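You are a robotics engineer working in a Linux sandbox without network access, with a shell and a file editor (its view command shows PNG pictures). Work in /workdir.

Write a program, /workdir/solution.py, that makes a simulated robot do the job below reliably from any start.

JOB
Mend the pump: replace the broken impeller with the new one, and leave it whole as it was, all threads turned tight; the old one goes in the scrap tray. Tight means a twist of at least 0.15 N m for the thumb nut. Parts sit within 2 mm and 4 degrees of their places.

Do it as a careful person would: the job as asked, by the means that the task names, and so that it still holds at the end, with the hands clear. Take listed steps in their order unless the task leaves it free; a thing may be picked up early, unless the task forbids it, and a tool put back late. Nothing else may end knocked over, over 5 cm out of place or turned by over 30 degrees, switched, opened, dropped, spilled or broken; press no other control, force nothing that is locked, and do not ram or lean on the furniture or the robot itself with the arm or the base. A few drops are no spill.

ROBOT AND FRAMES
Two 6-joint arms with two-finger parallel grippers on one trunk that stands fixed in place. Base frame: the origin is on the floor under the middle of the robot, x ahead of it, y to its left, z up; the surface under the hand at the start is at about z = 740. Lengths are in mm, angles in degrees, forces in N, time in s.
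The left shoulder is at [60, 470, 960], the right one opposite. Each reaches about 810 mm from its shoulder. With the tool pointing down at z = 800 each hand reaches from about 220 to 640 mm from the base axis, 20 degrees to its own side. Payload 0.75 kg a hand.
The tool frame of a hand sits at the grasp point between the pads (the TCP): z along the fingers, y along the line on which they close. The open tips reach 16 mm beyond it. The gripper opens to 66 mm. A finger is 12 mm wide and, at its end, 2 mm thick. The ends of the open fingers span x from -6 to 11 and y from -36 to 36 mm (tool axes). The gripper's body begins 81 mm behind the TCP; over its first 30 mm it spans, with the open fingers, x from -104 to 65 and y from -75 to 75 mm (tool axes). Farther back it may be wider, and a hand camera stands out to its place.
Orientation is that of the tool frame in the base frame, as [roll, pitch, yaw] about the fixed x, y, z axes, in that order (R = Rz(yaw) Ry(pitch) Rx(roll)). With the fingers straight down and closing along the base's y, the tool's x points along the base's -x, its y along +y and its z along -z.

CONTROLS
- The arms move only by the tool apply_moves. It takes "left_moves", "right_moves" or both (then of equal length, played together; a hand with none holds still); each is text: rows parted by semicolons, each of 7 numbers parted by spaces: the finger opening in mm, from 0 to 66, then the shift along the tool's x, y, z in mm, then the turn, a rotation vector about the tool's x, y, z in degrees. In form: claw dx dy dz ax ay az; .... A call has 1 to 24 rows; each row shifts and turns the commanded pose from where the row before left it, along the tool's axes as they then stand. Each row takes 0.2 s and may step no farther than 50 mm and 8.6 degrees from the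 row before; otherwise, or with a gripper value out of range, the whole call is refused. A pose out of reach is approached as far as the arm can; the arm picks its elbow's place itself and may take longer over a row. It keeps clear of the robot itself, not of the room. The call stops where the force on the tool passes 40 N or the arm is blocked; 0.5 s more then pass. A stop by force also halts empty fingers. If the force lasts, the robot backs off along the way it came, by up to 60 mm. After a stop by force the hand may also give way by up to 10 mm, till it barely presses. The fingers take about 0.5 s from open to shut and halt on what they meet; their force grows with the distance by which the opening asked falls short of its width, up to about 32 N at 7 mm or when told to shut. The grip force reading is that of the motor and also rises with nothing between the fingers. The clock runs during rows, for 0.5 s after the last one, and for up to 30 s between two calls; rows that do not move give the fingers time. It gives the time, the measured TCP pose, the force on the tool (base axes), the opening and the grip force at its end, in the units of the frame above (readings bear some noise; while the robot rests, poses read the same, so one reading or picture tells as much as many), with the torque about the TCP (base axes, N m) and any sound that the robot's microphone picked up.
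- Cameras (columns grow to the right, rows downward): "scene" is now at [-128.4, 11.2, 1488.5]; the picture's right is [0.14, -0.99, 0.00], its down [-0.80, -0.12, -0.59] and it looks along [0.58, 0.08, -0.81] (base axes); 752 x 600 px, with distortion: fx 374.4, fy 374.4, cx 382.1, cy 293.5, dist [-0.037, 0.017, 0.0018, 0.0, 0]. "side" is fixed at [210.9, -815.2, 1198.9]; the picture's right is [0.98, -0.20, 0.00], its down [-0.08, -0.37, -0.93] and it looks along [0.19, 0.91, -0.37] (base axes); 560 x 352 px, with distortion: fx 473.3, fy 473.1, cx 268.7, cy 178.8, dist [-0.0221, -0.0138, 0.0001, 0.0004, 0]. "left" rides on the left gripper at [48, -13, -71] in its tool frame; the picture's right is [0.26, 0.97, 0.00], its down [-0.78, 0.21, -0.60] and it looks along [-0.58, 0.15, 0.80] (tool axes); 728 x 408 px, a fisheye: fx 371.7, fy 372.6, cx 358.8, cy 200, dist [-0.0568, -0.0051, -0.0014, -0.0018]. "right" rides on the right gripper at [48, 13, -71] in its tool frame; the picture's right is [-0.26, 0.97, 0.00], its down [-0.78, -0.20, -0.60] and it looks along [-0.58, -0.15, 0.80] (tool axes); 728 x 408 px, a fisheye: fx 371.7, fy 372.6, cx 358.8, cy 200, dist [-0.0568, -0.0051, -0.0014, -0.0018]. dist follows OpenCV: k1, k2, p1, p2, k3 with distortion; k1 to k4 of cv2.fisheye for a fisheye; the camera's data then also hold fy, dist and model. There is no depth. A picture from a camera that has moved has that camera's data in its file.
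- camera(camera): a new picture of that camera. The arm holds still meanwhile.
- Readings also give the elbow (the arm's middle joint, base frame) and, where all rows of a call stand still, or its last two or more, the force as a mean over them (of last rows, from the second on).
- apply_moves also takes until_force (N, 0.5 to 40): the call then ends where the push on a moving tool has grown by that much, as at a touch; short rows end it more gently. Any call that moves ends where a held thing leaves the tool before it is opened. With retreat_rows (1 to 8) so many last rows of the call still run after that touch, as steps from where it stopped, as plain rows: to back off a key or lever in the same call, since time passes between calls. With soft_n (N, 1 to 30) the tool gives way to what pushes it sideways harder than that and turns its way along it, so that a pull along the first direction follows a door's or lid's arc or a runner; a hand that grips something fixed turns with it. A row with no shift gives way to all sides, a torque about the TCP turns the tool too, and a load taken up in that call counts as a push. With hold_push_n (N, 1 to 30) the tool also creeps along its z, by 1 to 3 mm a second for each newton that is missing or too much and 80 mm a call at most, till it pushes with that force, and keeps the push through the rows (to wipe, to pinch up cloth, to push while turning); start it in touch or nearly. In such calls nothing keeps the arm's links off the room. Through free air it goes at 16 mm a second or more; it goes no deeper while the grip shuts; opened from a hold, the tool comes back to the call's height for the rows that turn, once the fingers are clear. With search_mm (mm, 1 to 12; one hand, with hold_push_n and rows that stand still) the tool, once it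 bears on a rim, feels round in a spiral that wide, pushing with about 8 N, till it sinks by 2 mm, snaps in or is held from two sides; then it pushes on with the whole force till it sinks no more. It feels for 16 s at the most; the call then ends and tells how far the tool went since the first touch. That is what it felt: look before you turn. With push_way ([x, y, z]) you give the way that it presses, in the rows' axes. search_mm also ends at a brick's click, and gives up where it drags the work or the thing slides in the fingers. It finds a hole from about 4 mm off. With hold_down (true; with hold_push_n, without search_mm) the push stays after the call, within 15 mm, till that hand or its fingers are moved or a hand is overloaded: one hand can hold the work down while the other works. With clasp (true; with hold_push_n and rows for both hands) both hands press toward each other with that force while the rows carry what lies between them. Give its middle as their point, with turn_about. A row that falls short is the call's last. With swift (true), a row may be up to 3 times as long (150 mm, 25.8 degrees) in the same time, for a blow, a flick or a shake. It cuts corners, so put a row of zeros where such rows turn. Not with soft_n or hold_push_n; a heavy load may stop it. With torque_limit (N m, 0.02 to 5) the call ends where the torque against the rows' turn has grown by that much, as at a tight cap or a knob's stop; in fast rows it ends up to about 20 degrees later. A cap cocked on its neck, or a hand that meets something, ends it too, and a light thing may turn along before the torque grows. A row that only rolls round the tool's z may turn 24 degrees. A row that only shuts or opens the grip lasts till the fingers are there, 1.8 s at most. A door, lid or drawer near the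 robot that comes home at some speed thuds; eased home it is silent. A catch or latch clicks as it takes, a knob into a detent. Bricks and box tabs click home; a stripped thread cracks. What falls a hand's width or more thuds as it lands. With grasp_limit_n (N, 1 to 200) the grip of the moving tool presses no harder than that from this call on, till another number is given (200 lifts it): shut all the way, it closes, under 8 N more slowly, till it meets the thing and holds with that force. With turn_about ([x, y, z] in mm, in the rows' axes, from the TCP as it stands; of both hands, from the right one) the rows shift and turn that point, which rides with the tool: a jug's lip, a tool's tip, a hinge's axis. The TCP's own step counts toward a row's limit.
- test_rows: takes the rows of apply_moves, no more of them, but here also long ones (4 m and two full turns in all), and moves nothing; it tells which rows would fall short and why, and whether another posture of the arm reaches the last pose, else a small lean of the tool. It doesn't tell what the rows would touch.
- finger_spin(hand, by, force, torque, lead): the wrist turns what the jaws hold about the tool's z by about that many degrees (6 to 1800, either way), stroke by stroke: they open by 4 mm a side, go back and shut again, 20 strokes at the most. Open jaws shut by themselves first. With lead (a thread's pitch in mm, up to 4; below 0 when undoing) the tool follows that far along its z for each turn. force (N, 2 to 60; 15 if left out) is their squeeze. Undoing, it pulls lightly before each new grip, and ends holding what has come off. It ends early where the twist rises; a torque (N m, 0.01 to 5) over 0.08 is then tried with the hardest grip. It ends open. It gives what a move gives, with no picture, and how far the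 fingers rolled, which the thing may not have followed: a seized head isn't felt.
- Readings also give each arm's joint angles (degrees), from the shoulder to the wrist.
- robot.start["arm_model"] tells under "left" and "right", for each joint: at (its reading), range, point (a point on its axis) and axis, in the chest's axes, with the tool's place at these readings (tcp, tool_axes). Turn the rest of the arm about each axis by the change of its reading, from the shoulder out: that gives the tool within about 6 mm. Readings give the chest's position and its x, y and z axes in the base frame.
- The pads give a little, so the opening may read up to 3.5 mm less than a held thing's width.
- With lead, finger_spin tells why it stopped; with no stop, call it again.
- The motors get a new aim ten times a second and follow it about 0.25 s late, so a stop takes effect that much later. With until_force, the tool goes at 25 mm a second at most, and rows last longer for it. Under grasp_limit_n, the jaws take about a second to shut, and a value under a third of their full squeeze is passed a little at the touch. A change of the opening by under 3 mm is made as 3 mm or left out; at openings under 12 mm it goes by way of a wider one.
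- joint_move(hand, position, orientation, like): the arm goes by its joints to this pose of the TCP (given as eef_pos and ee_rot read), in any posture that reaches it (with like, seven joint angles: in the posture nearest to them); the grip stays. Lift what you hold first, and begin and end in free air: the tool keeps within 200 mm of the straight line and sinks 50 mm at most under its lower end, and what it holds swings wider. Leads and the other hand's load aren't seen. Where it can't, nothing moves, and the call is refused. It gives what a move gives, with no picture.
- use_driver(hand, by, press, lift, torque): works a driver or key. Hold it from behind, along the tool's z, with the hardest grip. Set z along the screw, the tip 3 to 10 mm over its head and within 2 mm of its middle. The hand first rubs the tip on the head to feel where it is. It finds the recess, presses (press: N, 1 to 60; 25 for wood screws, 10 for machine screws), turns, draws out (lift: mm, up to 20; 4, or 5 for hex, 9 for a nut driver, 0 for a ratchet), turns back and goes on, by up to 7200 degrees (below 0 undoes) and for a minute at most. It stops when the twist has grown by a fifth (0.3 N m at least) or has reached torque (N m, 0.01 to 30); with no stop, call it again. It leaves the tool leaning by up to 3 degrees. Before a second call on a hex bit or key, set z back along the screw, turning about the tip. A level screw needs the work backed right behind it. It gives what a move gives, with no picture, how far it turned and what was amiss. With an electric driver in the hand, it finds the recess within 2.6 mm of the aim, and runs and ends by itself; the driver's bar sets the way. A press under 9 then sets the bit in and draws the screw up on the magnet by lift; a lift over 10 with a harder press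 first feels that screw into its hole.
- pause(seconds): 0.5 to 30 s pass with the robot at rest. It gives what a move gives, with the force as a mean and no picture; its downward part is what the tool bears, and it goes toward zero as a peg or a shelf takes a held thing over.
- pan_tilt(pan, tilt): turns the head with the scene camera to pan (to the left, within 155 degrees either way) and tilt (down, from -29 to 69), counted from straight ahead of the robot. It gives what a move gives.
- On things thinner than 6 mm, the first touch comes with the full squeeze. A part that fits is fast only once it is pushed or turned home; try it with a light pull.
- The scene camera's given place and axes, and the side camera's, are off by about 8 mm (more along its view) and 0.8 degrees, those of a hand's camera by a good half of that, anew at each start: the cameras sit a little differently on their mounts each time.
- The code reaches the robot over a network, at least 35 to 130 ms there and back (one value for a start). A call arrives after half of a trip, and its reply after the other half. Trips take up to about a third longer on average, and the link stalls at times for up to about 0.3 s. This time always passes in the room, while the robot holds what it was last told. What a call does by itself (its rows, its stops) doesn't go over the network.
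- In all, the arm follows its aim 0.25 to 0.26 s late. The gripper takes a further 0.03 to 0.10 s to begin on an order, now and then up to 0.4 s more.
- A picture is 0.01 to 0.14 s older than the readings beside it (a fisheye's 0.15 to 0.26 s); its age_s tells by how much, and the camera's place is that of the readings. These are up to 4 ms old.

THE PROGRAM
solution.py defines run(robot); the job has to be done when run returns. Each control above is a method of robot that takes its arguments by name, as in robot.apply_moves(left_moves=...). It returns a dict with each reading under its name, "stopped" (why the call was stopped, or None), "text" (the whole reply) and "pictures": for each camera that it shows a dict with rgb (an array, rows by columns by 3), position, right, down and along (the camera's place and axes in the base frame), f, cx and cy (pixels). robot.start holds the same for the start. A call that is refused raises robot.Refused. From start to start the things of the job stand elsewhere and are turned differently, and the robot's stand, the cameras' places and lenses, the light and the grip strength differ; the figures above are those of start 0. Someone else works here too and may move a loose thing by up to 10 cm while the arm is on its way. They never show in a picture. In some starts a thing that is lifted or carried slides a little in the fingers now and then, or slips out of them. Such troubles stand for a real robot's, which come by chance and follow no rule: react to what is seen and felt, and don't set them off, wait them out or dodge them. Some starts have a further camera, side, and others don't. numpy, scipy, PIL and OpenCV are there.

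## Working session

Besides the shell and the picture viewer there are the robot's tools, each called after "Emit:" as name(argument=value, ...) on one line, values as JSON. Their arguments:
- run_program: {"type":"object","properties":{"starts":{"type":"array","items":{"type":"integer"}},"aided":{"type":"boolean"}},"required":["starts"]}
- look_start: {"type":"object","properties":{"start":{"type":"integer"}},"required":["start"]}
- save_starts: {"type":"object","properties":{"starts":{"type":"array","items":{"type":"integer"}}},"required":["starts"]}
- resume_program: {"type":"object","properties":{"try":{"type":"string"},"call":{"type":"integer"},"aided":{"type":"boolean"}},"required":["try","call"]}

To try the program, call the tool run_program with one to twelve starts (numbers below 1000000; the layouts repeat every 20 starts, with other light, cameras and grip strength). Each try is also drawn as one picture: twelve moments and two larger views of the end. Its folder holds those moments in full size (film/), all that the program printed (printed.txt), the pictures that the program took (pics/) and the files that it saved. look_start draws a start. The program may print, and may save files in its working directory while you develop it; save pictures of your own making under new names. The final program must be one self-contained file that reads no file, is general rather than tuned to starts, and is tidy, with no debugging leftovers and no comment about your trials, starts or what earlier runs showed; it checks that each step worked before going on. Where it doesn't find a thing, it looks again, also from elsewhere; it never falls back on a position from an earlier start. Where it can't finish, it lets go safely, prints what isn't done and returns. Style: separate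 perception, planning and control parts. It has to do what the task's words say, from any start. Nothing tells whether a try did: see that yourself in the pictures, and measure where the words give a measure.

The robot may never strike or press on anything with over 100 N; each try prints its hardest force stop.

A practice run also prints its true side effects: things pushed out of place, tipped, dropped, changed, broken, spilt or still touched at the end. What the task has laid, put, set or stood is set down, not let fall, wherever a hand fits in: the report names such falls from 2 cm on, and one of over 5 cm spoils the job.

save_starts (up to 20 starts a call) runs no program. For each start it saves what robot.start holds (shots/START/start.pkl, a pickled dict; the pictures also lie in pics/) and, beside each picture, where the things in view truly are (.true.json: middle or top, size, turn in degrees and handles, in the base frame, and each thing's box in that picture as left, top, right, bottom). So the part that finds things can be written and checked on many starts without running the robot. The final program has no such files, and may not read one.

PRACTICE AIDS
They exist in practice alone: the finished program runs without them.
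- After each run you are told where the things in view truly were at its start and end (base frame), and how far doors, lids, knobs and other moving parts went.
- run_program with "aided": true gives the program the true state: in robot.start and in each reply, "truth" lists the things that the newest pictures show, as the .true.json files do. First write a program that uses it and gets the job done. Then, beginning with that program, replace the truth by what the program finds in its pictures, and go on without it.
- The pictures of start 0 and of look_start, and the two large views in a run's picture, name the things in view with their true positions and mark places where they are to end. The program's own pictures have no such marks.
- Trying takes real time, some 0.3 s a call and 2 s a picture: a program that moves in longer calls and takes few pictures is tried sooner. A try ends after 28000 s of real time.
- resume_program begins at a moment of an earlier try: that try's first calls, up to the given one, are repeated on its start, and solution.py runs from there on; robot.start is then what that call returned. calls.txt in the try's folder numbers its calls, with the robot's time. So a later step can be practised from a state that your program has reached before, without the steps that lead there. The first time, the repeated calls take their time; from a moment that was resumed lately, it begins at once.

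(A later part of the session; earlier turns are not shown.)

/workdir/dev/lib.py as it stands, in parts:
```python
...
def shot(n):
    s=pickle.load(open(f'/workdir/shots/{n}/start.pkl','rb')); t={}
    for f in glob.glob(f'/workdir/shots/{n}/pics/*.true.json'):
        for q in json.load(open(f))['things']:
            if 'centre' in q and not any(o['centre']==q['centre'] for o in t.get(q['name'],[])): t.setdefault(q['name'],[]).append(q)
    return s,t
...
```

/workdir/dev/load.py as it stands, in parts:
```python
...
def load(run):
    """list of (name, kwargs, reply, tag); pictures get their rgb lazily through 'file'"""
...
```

```bash
cd /workdir && cat dev/e7.py dev/e8.py dev/e6.py dev/e5.py dev/e9.py dev/e10.py dev/logwrap.py dev/lib.py dev/b.sh dev/o.sh dev/build.py dev/stage.py
```

```text
def s_screw(S):
    A = S.A = S.R; cal = S.cal; k = 2
    A.relax(); A.grip(36); peek(S); A.move(shift(0, 0, 25) @ A.tool, pace=10, rest=2)
    v, f = sight(A, cal, whole((0, 1)), False)
    az = bearing(carry(cal.pump, STUDS[k]) - A.shoulder); rad = bearing(carry(cal.pump, STUDS[k]) - cal.pump[:3, 3]); h = az + (rad - az + 90) % 180 - 90
    say('settle', A.settle(over(f.frame, STUDS[k] + (0, 0, 119), h))); A.relax()
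    roll(A, -160 - A.joints[5], 34)
    for i in range(6):
        roll(A, 320, 0, rise=-0.7, grasp_limit_n=12); state(A, 'turned %d' % i); peek(S)
        roll(A, -320, 34)
    del S.A
def s_tight(S):
    A = S.A = S.R
    def tq(tag):
        t = [A.torque[2]] + [A.take_readings(S.robot.pause(seconds=0.5))[A.side + '_torque'][2] for _ in range(3)]
        say(tag, 'j5 %.1f' % A.joints[5], 'aim %.1f' % backward(A.aim, A.shoulder)[5], 'tq', np.array(t), 'gap', A.gap); peek(S)
    A.grip(0, grasp_limit_n=18); state(A, 'grip')
    roll(A, 100, 0, pre=0, torque_limit=0.08); state(A, 'free'); tq('free')
    roll(A, 220, 0, pre=0, torque_limit=0.08); state(A, 'seat'); tq('seat')
    A.grip(34); A.grip(0, grasp_limit_n=200); state(A, 'hard'); tq('hard')
    for i in range(6):
        roll(A, 1.0, 0, pre=0, post=0); tq('step')
    roll(A, 15, 0, pre=0, post=0, rate=1.5, torque_limit=0.3); state(A, 'slow'); tq('slow')
    A.grip(34); roll(A, -20, 34); A.grip(0); tq('regrip')
    for i in range(8):
        roll(A, -1.0, 0, pre=0, post=0); tq('undo')
    del S.A
def run(robot): stages(robot, s_setup, s_nut2, s_pick, s_try, s_screw, s_tight)
def undo(S, A, k, nuts, spot):
    cal = S.cal; S.A = A
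    az = bearing(carry(cal.pump, STUDS[k]) - A.shoulder); rad = bearing(carry(cal.pump, STUDS[k]) - cal.pump[:3, 3])
    h = az + (rad - az + 90) % 180 - 90
    A.move(pose(A.tool[:3, :3], (*A.tool[:2, 3], 900))); A.move(over(cal.pump, STUDS[k] + (0, 0, 150), h), claw=36, rest=2)
    v, f = sight(A, cal, whole(nuts), False)
    T = over(f.frame, STUDS[k] + (0, 0, 116), h)
    say('settle', A.settle(T), 'lag', A.lag); A.relax(); j = A.joints[5]
    roll(A, 160 - j, 34)
    for i in range(8):
        roll(A, -320, 0, rise=0.6, grasp_limit_n=20); state(A, 'turned %d' % i)
        if i < 7: roll(A, 320, 34)
    roll(A, j - A.joints[5], 34); A.grip(0)
    up = A.tool
    A.move(shift(0, 0, 16) @ up, pace=4); state(A, 'lift'); A.move(shift(0, 0, 60) @ up, pace=15, rest=2)
    held = in_hand(A, NUT, inv(up) @ upright(*up[:2, 3], TABLE + 78.5), doubt_of(2, 3, 3, .01))
    G = pose(tool_axes(bearing(np.array(spot) - A.shoulder[:2])), (*spot, TABLE + held[2, 3]))
    A.move(pose(G[:3, :3], (*spot, 915)), pace=25); A.move(shift(0, 0, 10) @ G, pace=20); A.move(shift(0, 0, -2) @ G, pace=3); state(A, 'down'); A.relax()
    A.grip(44); A.move(shift(0, 0, 30) @ A.tool, pace=10); peek(S)
    del S.A
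def s_nut01(S):
    undo(S, S.R, 0, (0, 1), (330, -240)); undo(S, S.R, 1, (1,), (330, -310))
def s_cover(S):
    A = S.A = S.R; cal = S.cal; h = bearing(cal.pump[:3, 3] - A.shoulder); names = ('pump cover', 'pump motor', 'broken impeller')
    A.move(pose(A.tool[:3, :3], (*A.tool[:2, 3], 920)))
    for dy, back, z in ((70, 40, 170), (-70, 40, 170), (0, 0, 165)):
        A.move(shift(*-polar(back, h + dy)) @ over(cal.pump, (0, 0, z), h + dy), claw=60, rest=2); v, f = sight(A, cal, whole(()), False)
    say('settle', A.settle(over(f.frame, (0, 0, 126), h))); A.relax(); A.grip(0, grasp_limit_n=25); state(A, 'grip'); up = A.tool; A.look()
    for dz in (4, 8, 14, 24, 34):
        A.move(shift(0, 0, dz) @ up, pace=3, rest=2); state(A, 'lift'); peek(S, names)
    A.move(shift(0, 0, 70) @ up, pace=15, rest=2); state(A, 'up'); peek(S, names)
    G = pose(tool_axes(50), (400, -130, TABLE + up[2, 3] - TABLE - FLANGE))
    G = pose(tool_axes(50), (410, -135, up[2, 3] - FLANGE))
    A.move(pose(G[:3, :3], (*G[:2, 3], 930)), pace=25); A.move(shift(0, 0, 15) @ G, pace=15, rest=2); peek(S, names)
    for dz in (6, 0, -5):
        A.move(shift(0, 0, dz) @ G, pace=3, rest=2); state(A, 'down'); peek(S, names)
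    A.relax(); A.grip(60); A.move(shift(0, 0, 60) @ A.tool, pace=10); peek(S, names)
    del S.A
def s_views(S):
    A = S.A = S.R; cal = S.cal; names = ('pump cover', 'pump motor', 'broken impeller')
    A.move(pose(A.tool[:3, :3], (*A.tool[:2, 3], 900)), claw=66)
    for p, z0 in ((cal.pump[:3, 3], 865), (np.array([410, -135, 740]), 830)):
        h = bearing(p - A.shoulder)
        A.move(pose(tool_axes(h), (*p[:2], 905)))
        for dy, back, z, lean in ((0, 0, 0, 0), (0, 30, 30, 0), (0, 50, 10, 25), (60, 20, 10, 0), (120, 20, 10, 0), (60, 20, 50, 0), (-60, 20, 10, 0), (-120, 20, 10, 0), (-160, 20, 40, 0)):
            A.move(pose(tool_axes(h + dy, lean), (*(p - polar(back, h + dy))[:2], z0 + z)), rest=2); A.look()
        A.move(pose(tool_axes(h - 60), (*p[:2], 905)))
    del S.A
def run(robot): stages(robot, s_setup, s_nut2, s_nut01, s_cover, s_views)
def in_hand(A, shape, guess, doubt, name=None):
    v = A.look(); f = locate(v, shape, A.tool @ guess, doubt)
    if name: overlay(v, [(shape, f.frame)], name)
    say('in hand', f.share, f.count, step_of(inv(A.tool @ guess) @ f.frame), 'sd', np.sqrt(np.diag(f.spread)))
    return inv(A.tool) @ f.frame
def s_pick(S):
    A = S.R; S.A = A; N = upright(330, -171, TABLE); h = bearing(N[:3, 3] - A.shoulder)
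    A.move(over(N, (0, 0, 75), h), claw=40, rest=2)
    v = A.look(); f = locate(v, NUT, N, doubt_of(4, 1.5, .7, .01)); say('nut', f.share, f.count, step_of(f.frame)); overlay(v, [(NUT, f.frame)], 'a')
    N = upright(*f.frame[:2, 3], TABLE); G = over(N, (0, 0, 42), h); say('settle', A.settle(G)); A.relax()
    A.grip(0, grasp_limit_n=20); state(A, 'grip'); held = inv(A.tool) @ N
    A.move(shift(0, 0, 130) @ G, pace=20, rest=2)
    S.held = in_hand(A, NUT, held, doubt_of(2, 2, 3, .01), 'b'); peek(S); say('tool', step_of(A.tool), 'nut', step_of(A.tool @ S.held))
    del S.A
def s_try(S):
    A = S.A = S.R; cal = S.cal; k = 2
    az = bearing(carry(cal.pump, STUDS[k]) - A.shoulder); rad = bearing(carry(cal.pump, STUDS[k]) - cal.pump[:3, 3]); h = az + (rad - az + 90) % 180 - 90
    def goal(f, z, off=(0, 0)):
        T = over(f, STUDS[k] + (0, 0, z), h); foot = carry(T, S.held[:3, 3])
        return shift(*(T[:3, 3] - foot + (*off, 0))) @ T
    A.move(goal(cal.pump, 125), rest=2)
    v = A.look(); v.cover_up([carry(inv(A.mount) @ S.held, [polar(12, a, z) for a in range(0, 360, 30) for z in (0, 36)])])
    f = locate(v, whole((0, 1)), cal.pump, camera_doubt(v, cal.pump, 2, 1) + doubt_of(1, 1, .1, 1)); say('pump', f.share, f.count, step_of(inv(cal.pump) @ f.frame)); overlay(v, [(whole((0, 1)), f.frame)], 'c')
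    for off in ((0, 0),):
        e = A.settle(goal(f.frame, 94, off)); 
        zs = []
        for z in (88, 82, 77):
            A.move(goal(f.frame, z, off), pace=2); zs.append(carry(inv(f.frame) @ A.tool, S.held[:3, 3]) - STUDS[k])
        say('off', off, 'e', e, 'feet', *zs, 'F', A.force); peek(S)
        
        S.once = 1
    del S.A
def run(robot): stages(robot, s_setup, s_nut2, s_pick, s_try)
def s_setup(S):
    S.L, S.R, S.cal = setup(S.robot); A = S.A = S.R; cal = S.cal
    p = cal.pump[:3, 3]; az = bearing(p - A.shoulder)
    for back, z, dy in ((60, 950, 0), (50, 900, 50), (50, 900, -50)):
        A.move(pose(tool_axes(az + dy), p - polar(back, az + dy) + (0, 0, z - TABLE)), rest=2); sight(A, cal, whole(), False)
    del S.A
def undo(S, A, k, nuts, spot):
    cal = S.cal; S.A = A
    az = bearing(carry(cal.pump, STUDS[k]) - A.shoulder); rad = bearing(carry(cal.pump, STUDS[k]) - cal.pump[:3, 3])
    h = az + (rad - az + 90) % 180 - 90
    A.move(shift(0, 0, 40) @ A.tool); A.move(over(cal.pump, STUDS[k] + (0, 0, 145), h), claw=36, rest=2)
    v, f = sight(A, cal, whole(nuts), False)
    T = over(f.frame, STUDS[k] + (0, 0, 116), h)
    say('settle', A.settle(T), 'lag', A.lag); A.relax()
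    roll(A, -wrap(A.joints[5] - 160) % 360 if False else 160 - A.joints[5], 34)
    for i in range(8):
        roll(A, -320, 0, rise=0.7, grasp_limit_n=20); state(A, 'turned %d' % i)
        if i < 7: roll(A, 320, 34)
    peek(S)
    roll(A, -A.joints[5], 34); A.grip(0)
    up = A.tool
    A.move(shift(0, 0, 16) @ up, pace=4); state(A, 'lift'); A.move(shift(0, 0, 50) @ up, pace=15, rest=2); peek(S)
    G = pose(tool_axes(bearing(np.array(spot) - A.shoulder[:2])), (*spot, TABLE + 41))
    A.move(shift(0, 0, 120) @ G, pace=25); A.move(shift(0, 0, 12) @ G, pace=20, rest=2); state(A, 'hover'); peek(S)
    A.play([[0] * 7] * 8, hold_push_n=2); state(A, 'down'); say(A.reply['text'][-300:]); say('aim', A.aim[:3, 3], 'read', A.read[:3, 3]); peek(S)
    A.grip(40); state(A, 'open'); A.send([shift(0, 0, 30) @ A.aim], pace=10); state(A, 'up30'); say('aim', A.aim[:3, 3], 'read', A.read[:3, 3]); peek(S)
    del S.A
def s_nut2(S): undo(S, S.R, 2, (0, 1, 2), (330, -170))
def run(robot): stages(robot, s_setup, s_nut2)
def s_old(S):
    A = S.A = S.R; cal = S.cal; names = ('pump motor', 'broken impeller'); h = bearing(cal.pump[:3, 3] - A.shoulder)
    sh = MOTOR.plus(OLD_IMPELLER, shift(0, 0, IMPELLER_SEAT))
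    A.move(over(cal.pump, (0, 0, 135), h), claw=30, rest=2); v, f = sight(A, cal, sh, False)
    say('settle', A.settle(over(f.frame, (0, 0, 102), h))); A.relax(); A.grip(0, grasp_limit_n=200); state(A, 'grip'); up = A.tool; peek(S, names)
    for dz in (3, 6, 9, 12, 15, 18, 22, 26, 32):
        A.move(shift(0, 0, dz) @ up, pace=2, rest=2, learn=False); state(A, 'lift %d' % dz); peek(S, names)
    A.move(shift(0, 0, 60) @ up, pace=15, rest=2); state(A, 'up'); peek(S, names)
    for dy, back, z, lean in ((0, 30, 0, 0), (60, 30, 0, 0), (-60, 30, 0, 0), (0, 50, 0, 25)):
        A.move(pose(tool_axes(h + dy, lean), (*(cal.pump[:3, 3] - polar(back, h + dy))[:2], 875 + z)), rest=2); A.look()
    del S.A
def run(robot): stages(robot, s_setup, s_nut2, s_nut01, s_cover, s_views, s_old)
def s_scrap(S):
    A = S.A = S.R; cal = S.cal; names = ('scrap tray', 'broken impeller'); say('lag', A.lag); A.lag = np.array([0.0, -0.5, 0.0, 0.0, 0.0, 0.0])
    A.move(pose(A.tool[:3, :3], (*A.tool[:2, 3], 900)))
    p = np.array([505, -222, 744.]); h = bearing(p - A.shoulder)
    A.move(pose(tool_axes(h), (*p[:2], 900)), rest=2); A.look()
    A.move(pose(tool_axes(h), (*p[:2], 790)), pace=20, rest=2); peek(S, names)
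    A.move(pose(tool_axes(h), (*p[:2], 744 + 32 - 2)), pace=4, rest=2); state(A, 'down'); peek(S, names); A.relax(); A.grip(30); A.move(shift(0, 0, 110) @ A.tool, pace=20); peek(S, names)
    p = cal.pump[:3, 3]; h = bearing(p - A.shoulder)
    A.move(pose(tool_axes(h), (*p[:2], 900)), claw=66)
    for dy, back, z, lean in ((0, 0, -15, 0), (0, 30, -10, 25), (90, 10, -10, 0), (-90, 10, -10, 0), (-170, 10, -10, 0)):
        A.move(pose(tool_axes(h + dy, lean), (*(p - polar(back, h + dy))[:2], 865 + z)), rest=2); A.look()
    A.move(pose(tool_axes(h - 60), (*p[:2], 920)), pose(tool_axes(20), (350, -330, 1000)))
    del S.A
def s_see_new(S):
    A = S.A = S.L; cal = S.cal; p = cal.pump[:3, 3]; az = bearing(p - A.shoulder)
    for back, z, dy in ((60, 950, 0), (50, 900, 50), (50, 900, -50)):
        A.move(pose(tool_axes(az + dy), p - polar(back, az + dy) + (0, 0, z - TABLE)), rest=2); sight(A, cal, MOTOR, False)
    p = np.array([309, 265, 746.]); h = bearing(p - A.shoulder)
    A.move(pose(tool_axes(h), (*p[:2], 900)), rest=2); A.look()
    for dy, back, z, lean in ((0, 0, 0, 0), (0, 30, 0, 25), (90, 10, 0, 0), (-90, 10, 0, 0), (-160, 10, 0, 0), (0, 0, 20, 0)):
        A.move(pose(tool_axes(h + dy, lean), (*(p - polar(back, h + dy))[:2], 800 + z)), rest=2); A.look()
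    del S.A
def run(robot): stages(robot, s_old, s_scrap, s_see_new)


import pickle as _pk, traceback as _tb
class _Log:
    def __init__(s, robot):
        s._r = robot; s.start = robot.start; s.Refused = robot.Refused; s.tag = None
        s.log = [('start', {}, s._slim(robot.start), None)]
    def _slim(s, r):
        o = {k: v for k, v in r.items() if k != 'pictures'}
        o['pictures'] = {c: {k: v for k, v in p.items() if k != 'rgb'} for c, p in r.get('pictures', {}).items()}
        return o
    def __getattr__(s, name):
        f = getattr(s._r, name)
        def g(**kw):
            r = f(**kw); s.log.append((name, kw, s._slim(r), s.tag)); return r
        return g
_run = run
def run(robot):
    w = _Log(robot)
    try:
        _run(w)
    except Exception:
        print(_tb.format_exc()[-400:])
    finally:
        _pk.dump(w.log, open('log.pkl', 'wb'))
import glob,pickle,json,sys,os
sys.path.insert(0,'/workdir/dev')
exec(''.join(open(f).read() for f in sorted(glob.glob('/workdir/src/*.py'))))
from load import *
np.set_printoptions(precision=2, suppress=True, linewidth=200)
def shot(n):
    s=pickle.load(open(f'/workdir/shots/{n}/start.pkl','rb')); t={}
    for f in glob.glob(f'/workdir/shots/{n}/pics/*.true.json'):
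        for q in json.load(open(f))['things']:
            if 'centre' in q and not any(o['centre']==q['centre'] for o in t.get(q['name'],[])): t.setdefault(q['name'],[]).append(q)
    return s,t
def overlay(view, items, sc=2):
    im = cv2.resize(view.rgb[:, :, ::-1], None, fx=sc, fy=sc, interpolation=cv2.INTER_CUBIC)
    for k, (shape, frame) in enumerate(items):
        P, px, n = view.outline(shape, frame)
        for p in px[view.shows(px)]:
            q = (p + .5) * sc - .5
            cv2.circle(im, (int(q[0] * 16), int(q[1] * 16)), 16, [(0, 255, 0), (255, 255, 0), (0, 255, 255)][k % 3], -1, cv2.LINE_AA, 4)
    return im
#!/bin/bash
cd /workdir; python3 dev/build.py dev/dbg.py dev/e1.py dev/stage.py $(for n in "$@"; do echo dev/$n.py; done) dev/logwrap.py && python3 -m py_compile solution.py
#!/bin/bash
cd /workdir; d=$(ls -d runs/* | tail -1); echo $d; cut -c1-${1:-260} $d/dev.txt
import sys,glob
s=''.join(open(f).read() for f in sorted(glob.glob('/workdir/src/*.py')))
for f in sys.argv[1:]: s+='\n\n'+open(f).read()
open('/workdir/solution.py','w').write(s.rstrip('\n')+'\n')
import pickle, glob, os, types
def _key(r): return '%.1f_%.0f' % (r['time'], r['left_eef_pos'][2] + r['right_eef_pos'][2])
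def _dump(S, name):
    d = {}
    for k, v in vars(S).items():
        if isinstance(v, Arm): d[k] = ('arm', {a: b for a, b in vars(v).items() if a not in ('robot', 'reply')})
        elif isinstance(v, Calibration): d[k] = ('cal', {a: b for a, b in vars(v).items() if a != 'arms'})
        elif k != 'robot': d[k] = ('val', v)
    return d
def stages(robot, *fs):
    S = types.SimpleNamespace(robot=robot); fs = list(fs)
    if robot.start['time'] > 0:
        name, d = pickle.load(open(max([f for f in glob.glob('/workdir/ckpt/*') if abs(float(os.path.basename(f).split('_')[0]) - robot.start['time']) < 2.5], key=os.path.getmtime), 'rb'))
        for k, (t, v) in d.items():
            o = v if t == 'val' else object.__new__(Arm if t == 'arm' else Calibration)
            if t != 'val': vars(o).update(v)
            if t == 'arm':
                o.robot = robot; o.take_readings(robot.start)
                if 'trim' not in v: o.trim = np.array([-0.05, -0.55, 0.0, -0.2, -0.2, -0.3]); o.wanted = o.joints; o.halted = False
            setattr(S, k, o)
        S.cal.arms = [S.L, S.R]
        names = [f.__name__ for f in fs]
        if name in names: fs = fs[names.index(name) + 1:]
    base = getattr(S, 'calls', 0)
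    for f in fs:
        say('==', f.__name__); f(S)
        r = robot.pause(seconds=0.5); S.L.take_readings(r); S.R.take_readings(r)
        S.calls = base + len(robot.log) - 1
        pickle.dump((f.__name__, _dump(S, f.__name__)), open('/workdir/ckpt/' + _key(r), 'wb'))
        say('CHECKPOINT', f.__name__, 'calls', S.calls, 'time', r['time'])
def peek(S, names=('thumb nut', 'pump motor'), cam=None):
    r = S.robot.camera(camera=cam or S.A.side)
    say('    truth', [(t['name'].split()[-1][:3], [int(c) for c in t['centre']], t['yaw'], t['tilt']) for n in names for t in truth(r, n)])
    return r
def roll(A, angle, claw, rise=0.0, pre=1, post=1, rate=23.9, **kw):
    n = int(np.ceil(abs(angle) / rate)); z = [claw, 0, 0, 0, 0, 0, 0]
    return A.play([z] * pre + [[claw, 0, 0, -rise / n, 0, 0, angle / n]] * n + [z] * post, **kw)
def over(f, p, heading, lean=0):
    return pose(tool_axes(heading, lean), carry(f, p))
```

View /workdir/view/m.jpg

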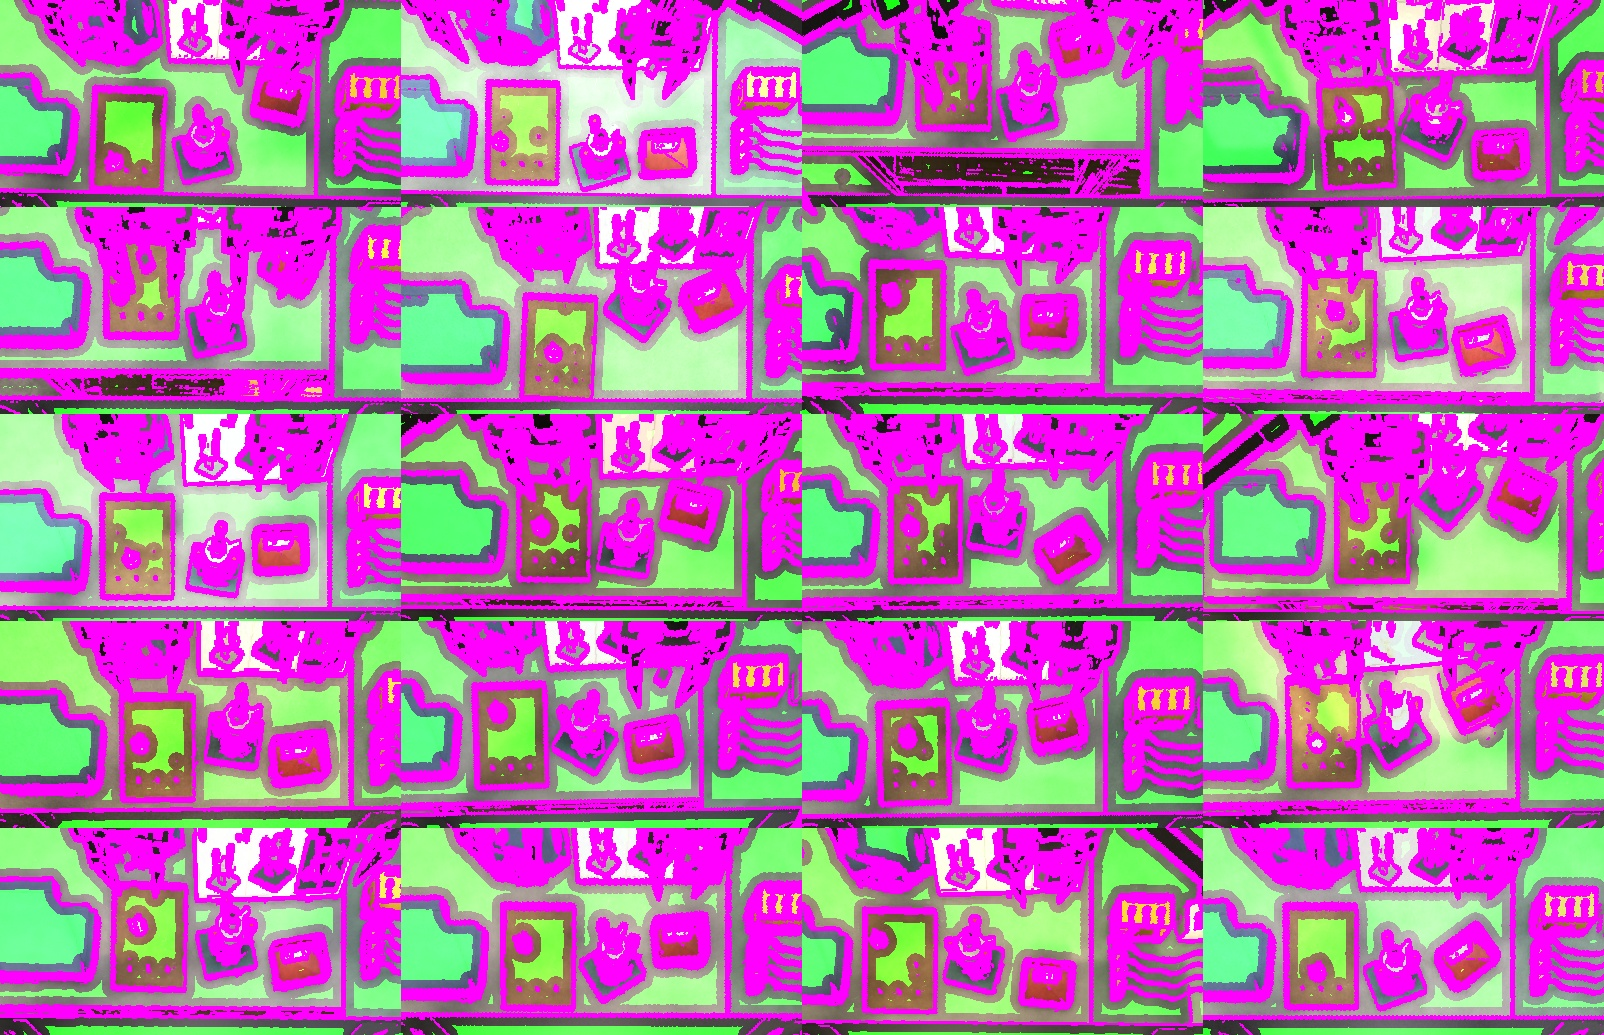

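View /workdir/start0/pics/000_scene.png

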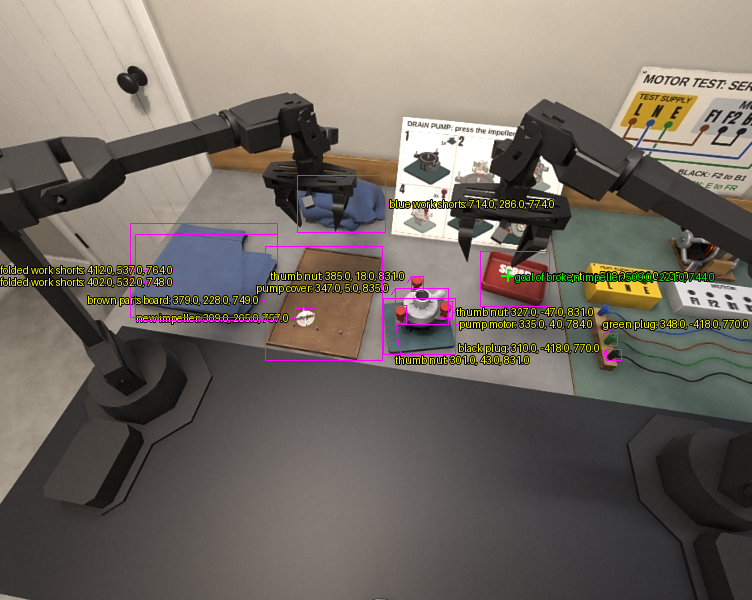

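```bash
cd /workdir && cat > /tmp/b.py <<'E'
import sys; sys.path.insert(0,'/workdir/dev')
from lib import *
for n in range(20):
    s,t=shot(n); p=np.array(t['pump motor'][0]['centre'][:2],float); tr=np.array(t['scrap tray'][0]['centre'][:2],float); ni=np.array(t['new impeller'][0]['centre'][:2],float)
    L,R=np.array([60,470.]),np.array([60,-470.])
    print(n,'pump',p,'L %.0f R %.0f'%(norm(p-L),norm(p-R)),'tray R %.0f'%norm(tr-R),'imp L %.0f'%norm(ni-L),'hands',np.round(s['left_eef_pos']),np.round(s['right_eef_pos']),s['head pan, tilt'], list(s['pictures'])[-1])
E
python3 /tmp/b.py; cat dev/load.py; head -5 runs/032*/calls.txt; ls runs/032* | head -20; ls runs/032*/pics | head -5
```

```text
0 pump [335.   4.] L 541 R 548 tray R 513 imp L 323 hands [ 359.  214. 1017.] [ 275.  -90. 1072.] [8.2, 54.0] side
1 pump [314.   7.] L 528 R 540 tray R 392 imp L 349 hands [ 346.  234. 1047.] [341. -85. 970.] [9.0, 49.6] side
import pickle,glob,cv2,os
def load(run):
    """list of (name, kwargs, reply, tag); pictures get their rgb lazily through 'file'"""
    run=run if os.path.isdir(run) else sorted(glob.glob(f'/workdir/runs/{run}*'))[-1]
    log=pickle.load(open(glob.glob(run+'/**/log.pkl',recursive=True)[0],'rb'))
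    files={}
    for f in sorted(glob.glob(run+'/pics/*.png'),key=lambda f:int(os.path.basename(f).split('_')[0])):
        files.setdefault(os.path.basename(f)[:-4].split('_',1)[1],[]).append(f)
    need={}
    for e in log:
        for c,p in e[2]['pictures'].items(): need.setdefault(c,[]).append(p)
    for c,ps in need.items():
        for p,f in zip(ps[::-1],files.get(c,[])[::-1]): p['file']=f
    return log
def pic(p):
    q=dict(p); q['rgb']=cv2.imread(p['file'])[:,:,::-1].copy(); return q
1 1.6 s apply_moves
2 2.7 s pause
3 2.8 s camera
4 5.7 s apply_moves
5 6.8 s pause
a.jpg
b.jpg
c.jpg
c0.jpg
calls.txt
d.jpg
d0.jpg
dev.txt
film
film.png
log.pkl
pics
printed.txt
solution.py
370_left.json
370_left.png
375_left.json
375_left.png
400_left.jsonTraceback (most recent call last):
  File "/tmp/b.py", line 4, in <module>
    s,t=shot(n); p=np.array(t['pump motor'][0]['centre'][:2],float); tr=np.array(t['scrap tray'][0]['centre'][:2],float); ni=np.array(t['new impeller'][0]['centre'][:2],float)
                                                                                 ~^^^^^^^^^^^^^^
KeyError: 'scrap tray'
```

```bash
cd /workdir && sed -i "s/t\['scrap tray'\]\[0\]\['centre'\]/t.get('scrap tray',[{'centre':[0,0]}])[0]['centre']/; s/t\['new impeller'\]\[0\]\['centre'\]/t.get('new impeller',[{'centre':[0,0]}])[0]['centre']/" /tmp/b.py && python3 /tmp/b.py; cat /tmp/a.py | head -30; tail -3 runs/032*/calls.txt; ls runs/032*/pics | tail -3; python3 -c "
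import pickle;l=pickle.load(open('$(ls -d runs/032*)/log.pkl','rb'));print(len(l));print(l[5][2]['text']);print(l[5][2].keys())"
```

```text
0 pump [335.   4.] L 541 R 548 tray R 513 imp L 323 hands [ 359.  214. 1017.] [ 275.  -90. 1072.] [8.2, 54.0] side
1 pump [314.   7.] L 528 R 540 tray R 392 imp L 349 hands [ 346.  234. 1047.] [341. -85. 970.] [9.0, 49.6] side
2 pump [468. -80.] L 685 R 564 tray R 474 imp L 520 hands [342.  84. 970.] [ 296. -195. 1088.] [-15.9, 39.5] side
3 pump [418. -97.] L 671 R 517 tray R 327 imp L 503 hands [ 339.  101. 1017.] [ 411. -257. 1035.] [-7.1, 43.8] side
4 pump [424. -44.] L 630 R 560 tray R 474 imp L 513 hands [ 275.   91. 1062.] [ 270. -104. 1057.] [9.1, 49.2] side
5 pump [ 489. -101.] L 714 R 566 tray R 471 imp L 436 hands [ 338.  104. 1030.] [ 470. -369. 1013.] [-10.5, 45.1] side
6 pump [369.  68.] L 507 R 620 tray R 503 imp L 467 hands [482. 361. 992.] [ 282.  -61. 1064.] [3.3, 56.8] side
7 pump [425. -45.] L 631 R 560 tray R 400 imp L 503 hands [ 328.  133. 1010.] [ 449. -279.  997.] [3.8, 58.2] side
8 pump [331. -42.] L 579 R 507 tray R 403 imp L 400 hands [384. 161. 970.] [ 387. -155.  970.] [4.9, 52.4] side
9 pump [387. -74.] L 635 R 514 tray R 488 imp L 490 hands [ 274.   94. 1076.] [ 295. -196. 1092.] [5.5, 44.1] side
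10 pump [453.  27.] L 592 R 634 tray R 432 imp L 441 hands [ 314.  163. 1031.] [ 331. -123. 1041.] [-5.2, 53.3] side
11 pump [ 550. -130.] L 775 R 596 tray R 500 imp L 553 hands [ 287.   35. 1038.] [ 353. -225. 1060.] [-2.7, 34.7] side
12 pump [414. -94.] L 666 R 516 tray R 353 imp L 453 hands [ 277.   85. 1064.] [ 369. -194.  996.] [1.2, 49.5] side
13 pump [422.  57.] L 549 R 639 tray R 474 imp L 479 hands [ 365.  205. 1043.] [ 275.  -86. 1062.] [13.1, 42.7] side
14 pump [431.  67.] L 548 R 653 tray R 528 imp L 422 hands [ 382.  224. 1011.] [ 340.  -91. 1000.] [16.6, 48.4] side
15 pump [441.  19.] L 590 R 620 tray R 534 imp L 418 hands [ 327.  135. 1029.] [ 328. -130. 1034.] [6.2, 54.6] side
16 pump [414. -89.] L 662 R 520 tray R 360 imp L 518 hands [ 335.  111. 1012.] [ 360. -266. 1009.] [2.9, 59.1] side
17 pump [356. -40.] L 590 R 522 tray R 440 imp L 444 hands [ 324.  141. 1059.] [ 319. -151. 1029.] [-14.1, 62.3] side
18 pump [386.  67.] L 518 R 628 tray R 417 imp L 416 hands [ 359.  286. 1088.] [ 341.  -86. 1022.] [1.8, 45.2] side
19 pump [330.  19.] L 526 R 559 tray R 432 imp L 363 hands [ 307.  178. 1086.] [ 387. -152.  970.] [11.8, 55.1] side
import sys,time; sys.path.insert(0,'/workdir/dev')
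from lib import *
W=BASE.plus(COVER, shift(0, 0, FLANGE))
for k in range(3): W=W.plus(NUT, shift(*(STUDS[k] + (0, 0, NUT_SEAT))))
ims=[]
for n in range(20):
    s,t=shot(n); t0=time.time(); S=Scene(s['pictures']['scene'],(0,0,0))
    def err(F,name,mod=360):
        if F is None: return '   none        '
        if name not in t: return '  ? %s'%F[:2,3].round()
        q=t[name][0]; return '%4.0f %4.0f %4.0f'%(*(F[:2,3]-q['centre'][:2]),wrap((bearing(F[:,0])-q['yaw'])*360/mod)*mod/360)
    P,T,B=S.closed_pump(W),S.tray(),S.board(); I=None; sh=0
    if B is not None:
        fs=hunt(S.view,NEW_IMPELLER,shift(0,0,6)@B,170,(0,30,60)); I=fs[0].frame; sh=[round(f.share,2) for f in fs[:3]]
    print('%2d'%n,'pump',err(P,'pump motor'),'| tray',err(T,'scrap tray',180),'| board',err(B,'brown parts board'),'| imp',err(I,'new impeller',90),np.array(sh),'%.1fs'%(time.time()-t0))
    o=S.view.sample(S.view.rgb,S.ground)[...,::-1].copy(); r=S.room(); o[r==0]=(255,0,255); o[r>25,1]=255; ims.append(o[::-1,::-1])
cv2.imwrite('view/m.jpg',np.vstack([np.hstack(ims[k:k+4]) for k in range(0,20,4)]))
648 858.7 s joint_move
649 858.8 s camera
650 859.9 s pause
702_right.png
708_right.json
708_right.png
337
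time: 543.4
left_eef_pos: [336.4, 7.9, 867.4]
left_ee_rot: [178.7, -1.2, 121.6]
left_force: [2.2, -1.7, 3.2]
left_mean force: [1.38, -1.71, 2.83]
left_torque: [0.1, 0.0, -0.1]
left_finger_gap: 12.7
left_finger_force: 32.3
left_joint angles: [59.6, 43.8, 0.0, 59.3, -1.3, 78.2, 1.4]
left_elbow: [186.9, 253.9, 1135.0]
right_eef_pos: [346.0, -340.5, 997.0]
right_ee_rot: [-178.6, -1.6, -160.7]
right_force: [1.1, 0.8, -0.6]
right_mean force: [1.67, 1.12, -0.11]
right_torque: [-0.03, -0.03, -0.06]
right_finger_gap: 66.0
right_finger_force: 0.0
right_joint angles: [25.2, -6.0, 0.0, 109.1, -1.3, 78.6, 6.0]
right_elbow: [85.2, -458.1, 1265.0]
chest position: [-0.1, -0.0, 960.0]
chest axes: [[1.0, 0.0, 0.0], [0.0, 1.0, 0.0], [0.0, 0.0, 1.0]]
head pan, tilt: [8.2, 54.0]
dict_keys(['stopped', 'text', 'time', 'left_eef_pos', 'left_ee_rot', 'left_force', 'left_mean force', 'left_torque', 'left_finger_gap', 'left_finger_force', 'left_joint angles', 'left_elbow', 'right_eef_pos', 'right_ee_rot', 'right_force', 'right_mean force', 'right_torque', 'right_finger_gap', 'right_finger_force', 'right_joint angles', 'right_elbow', 'chest position', 'chest axes', 'head pan, tilt', 'truth', 'pictures'])
```

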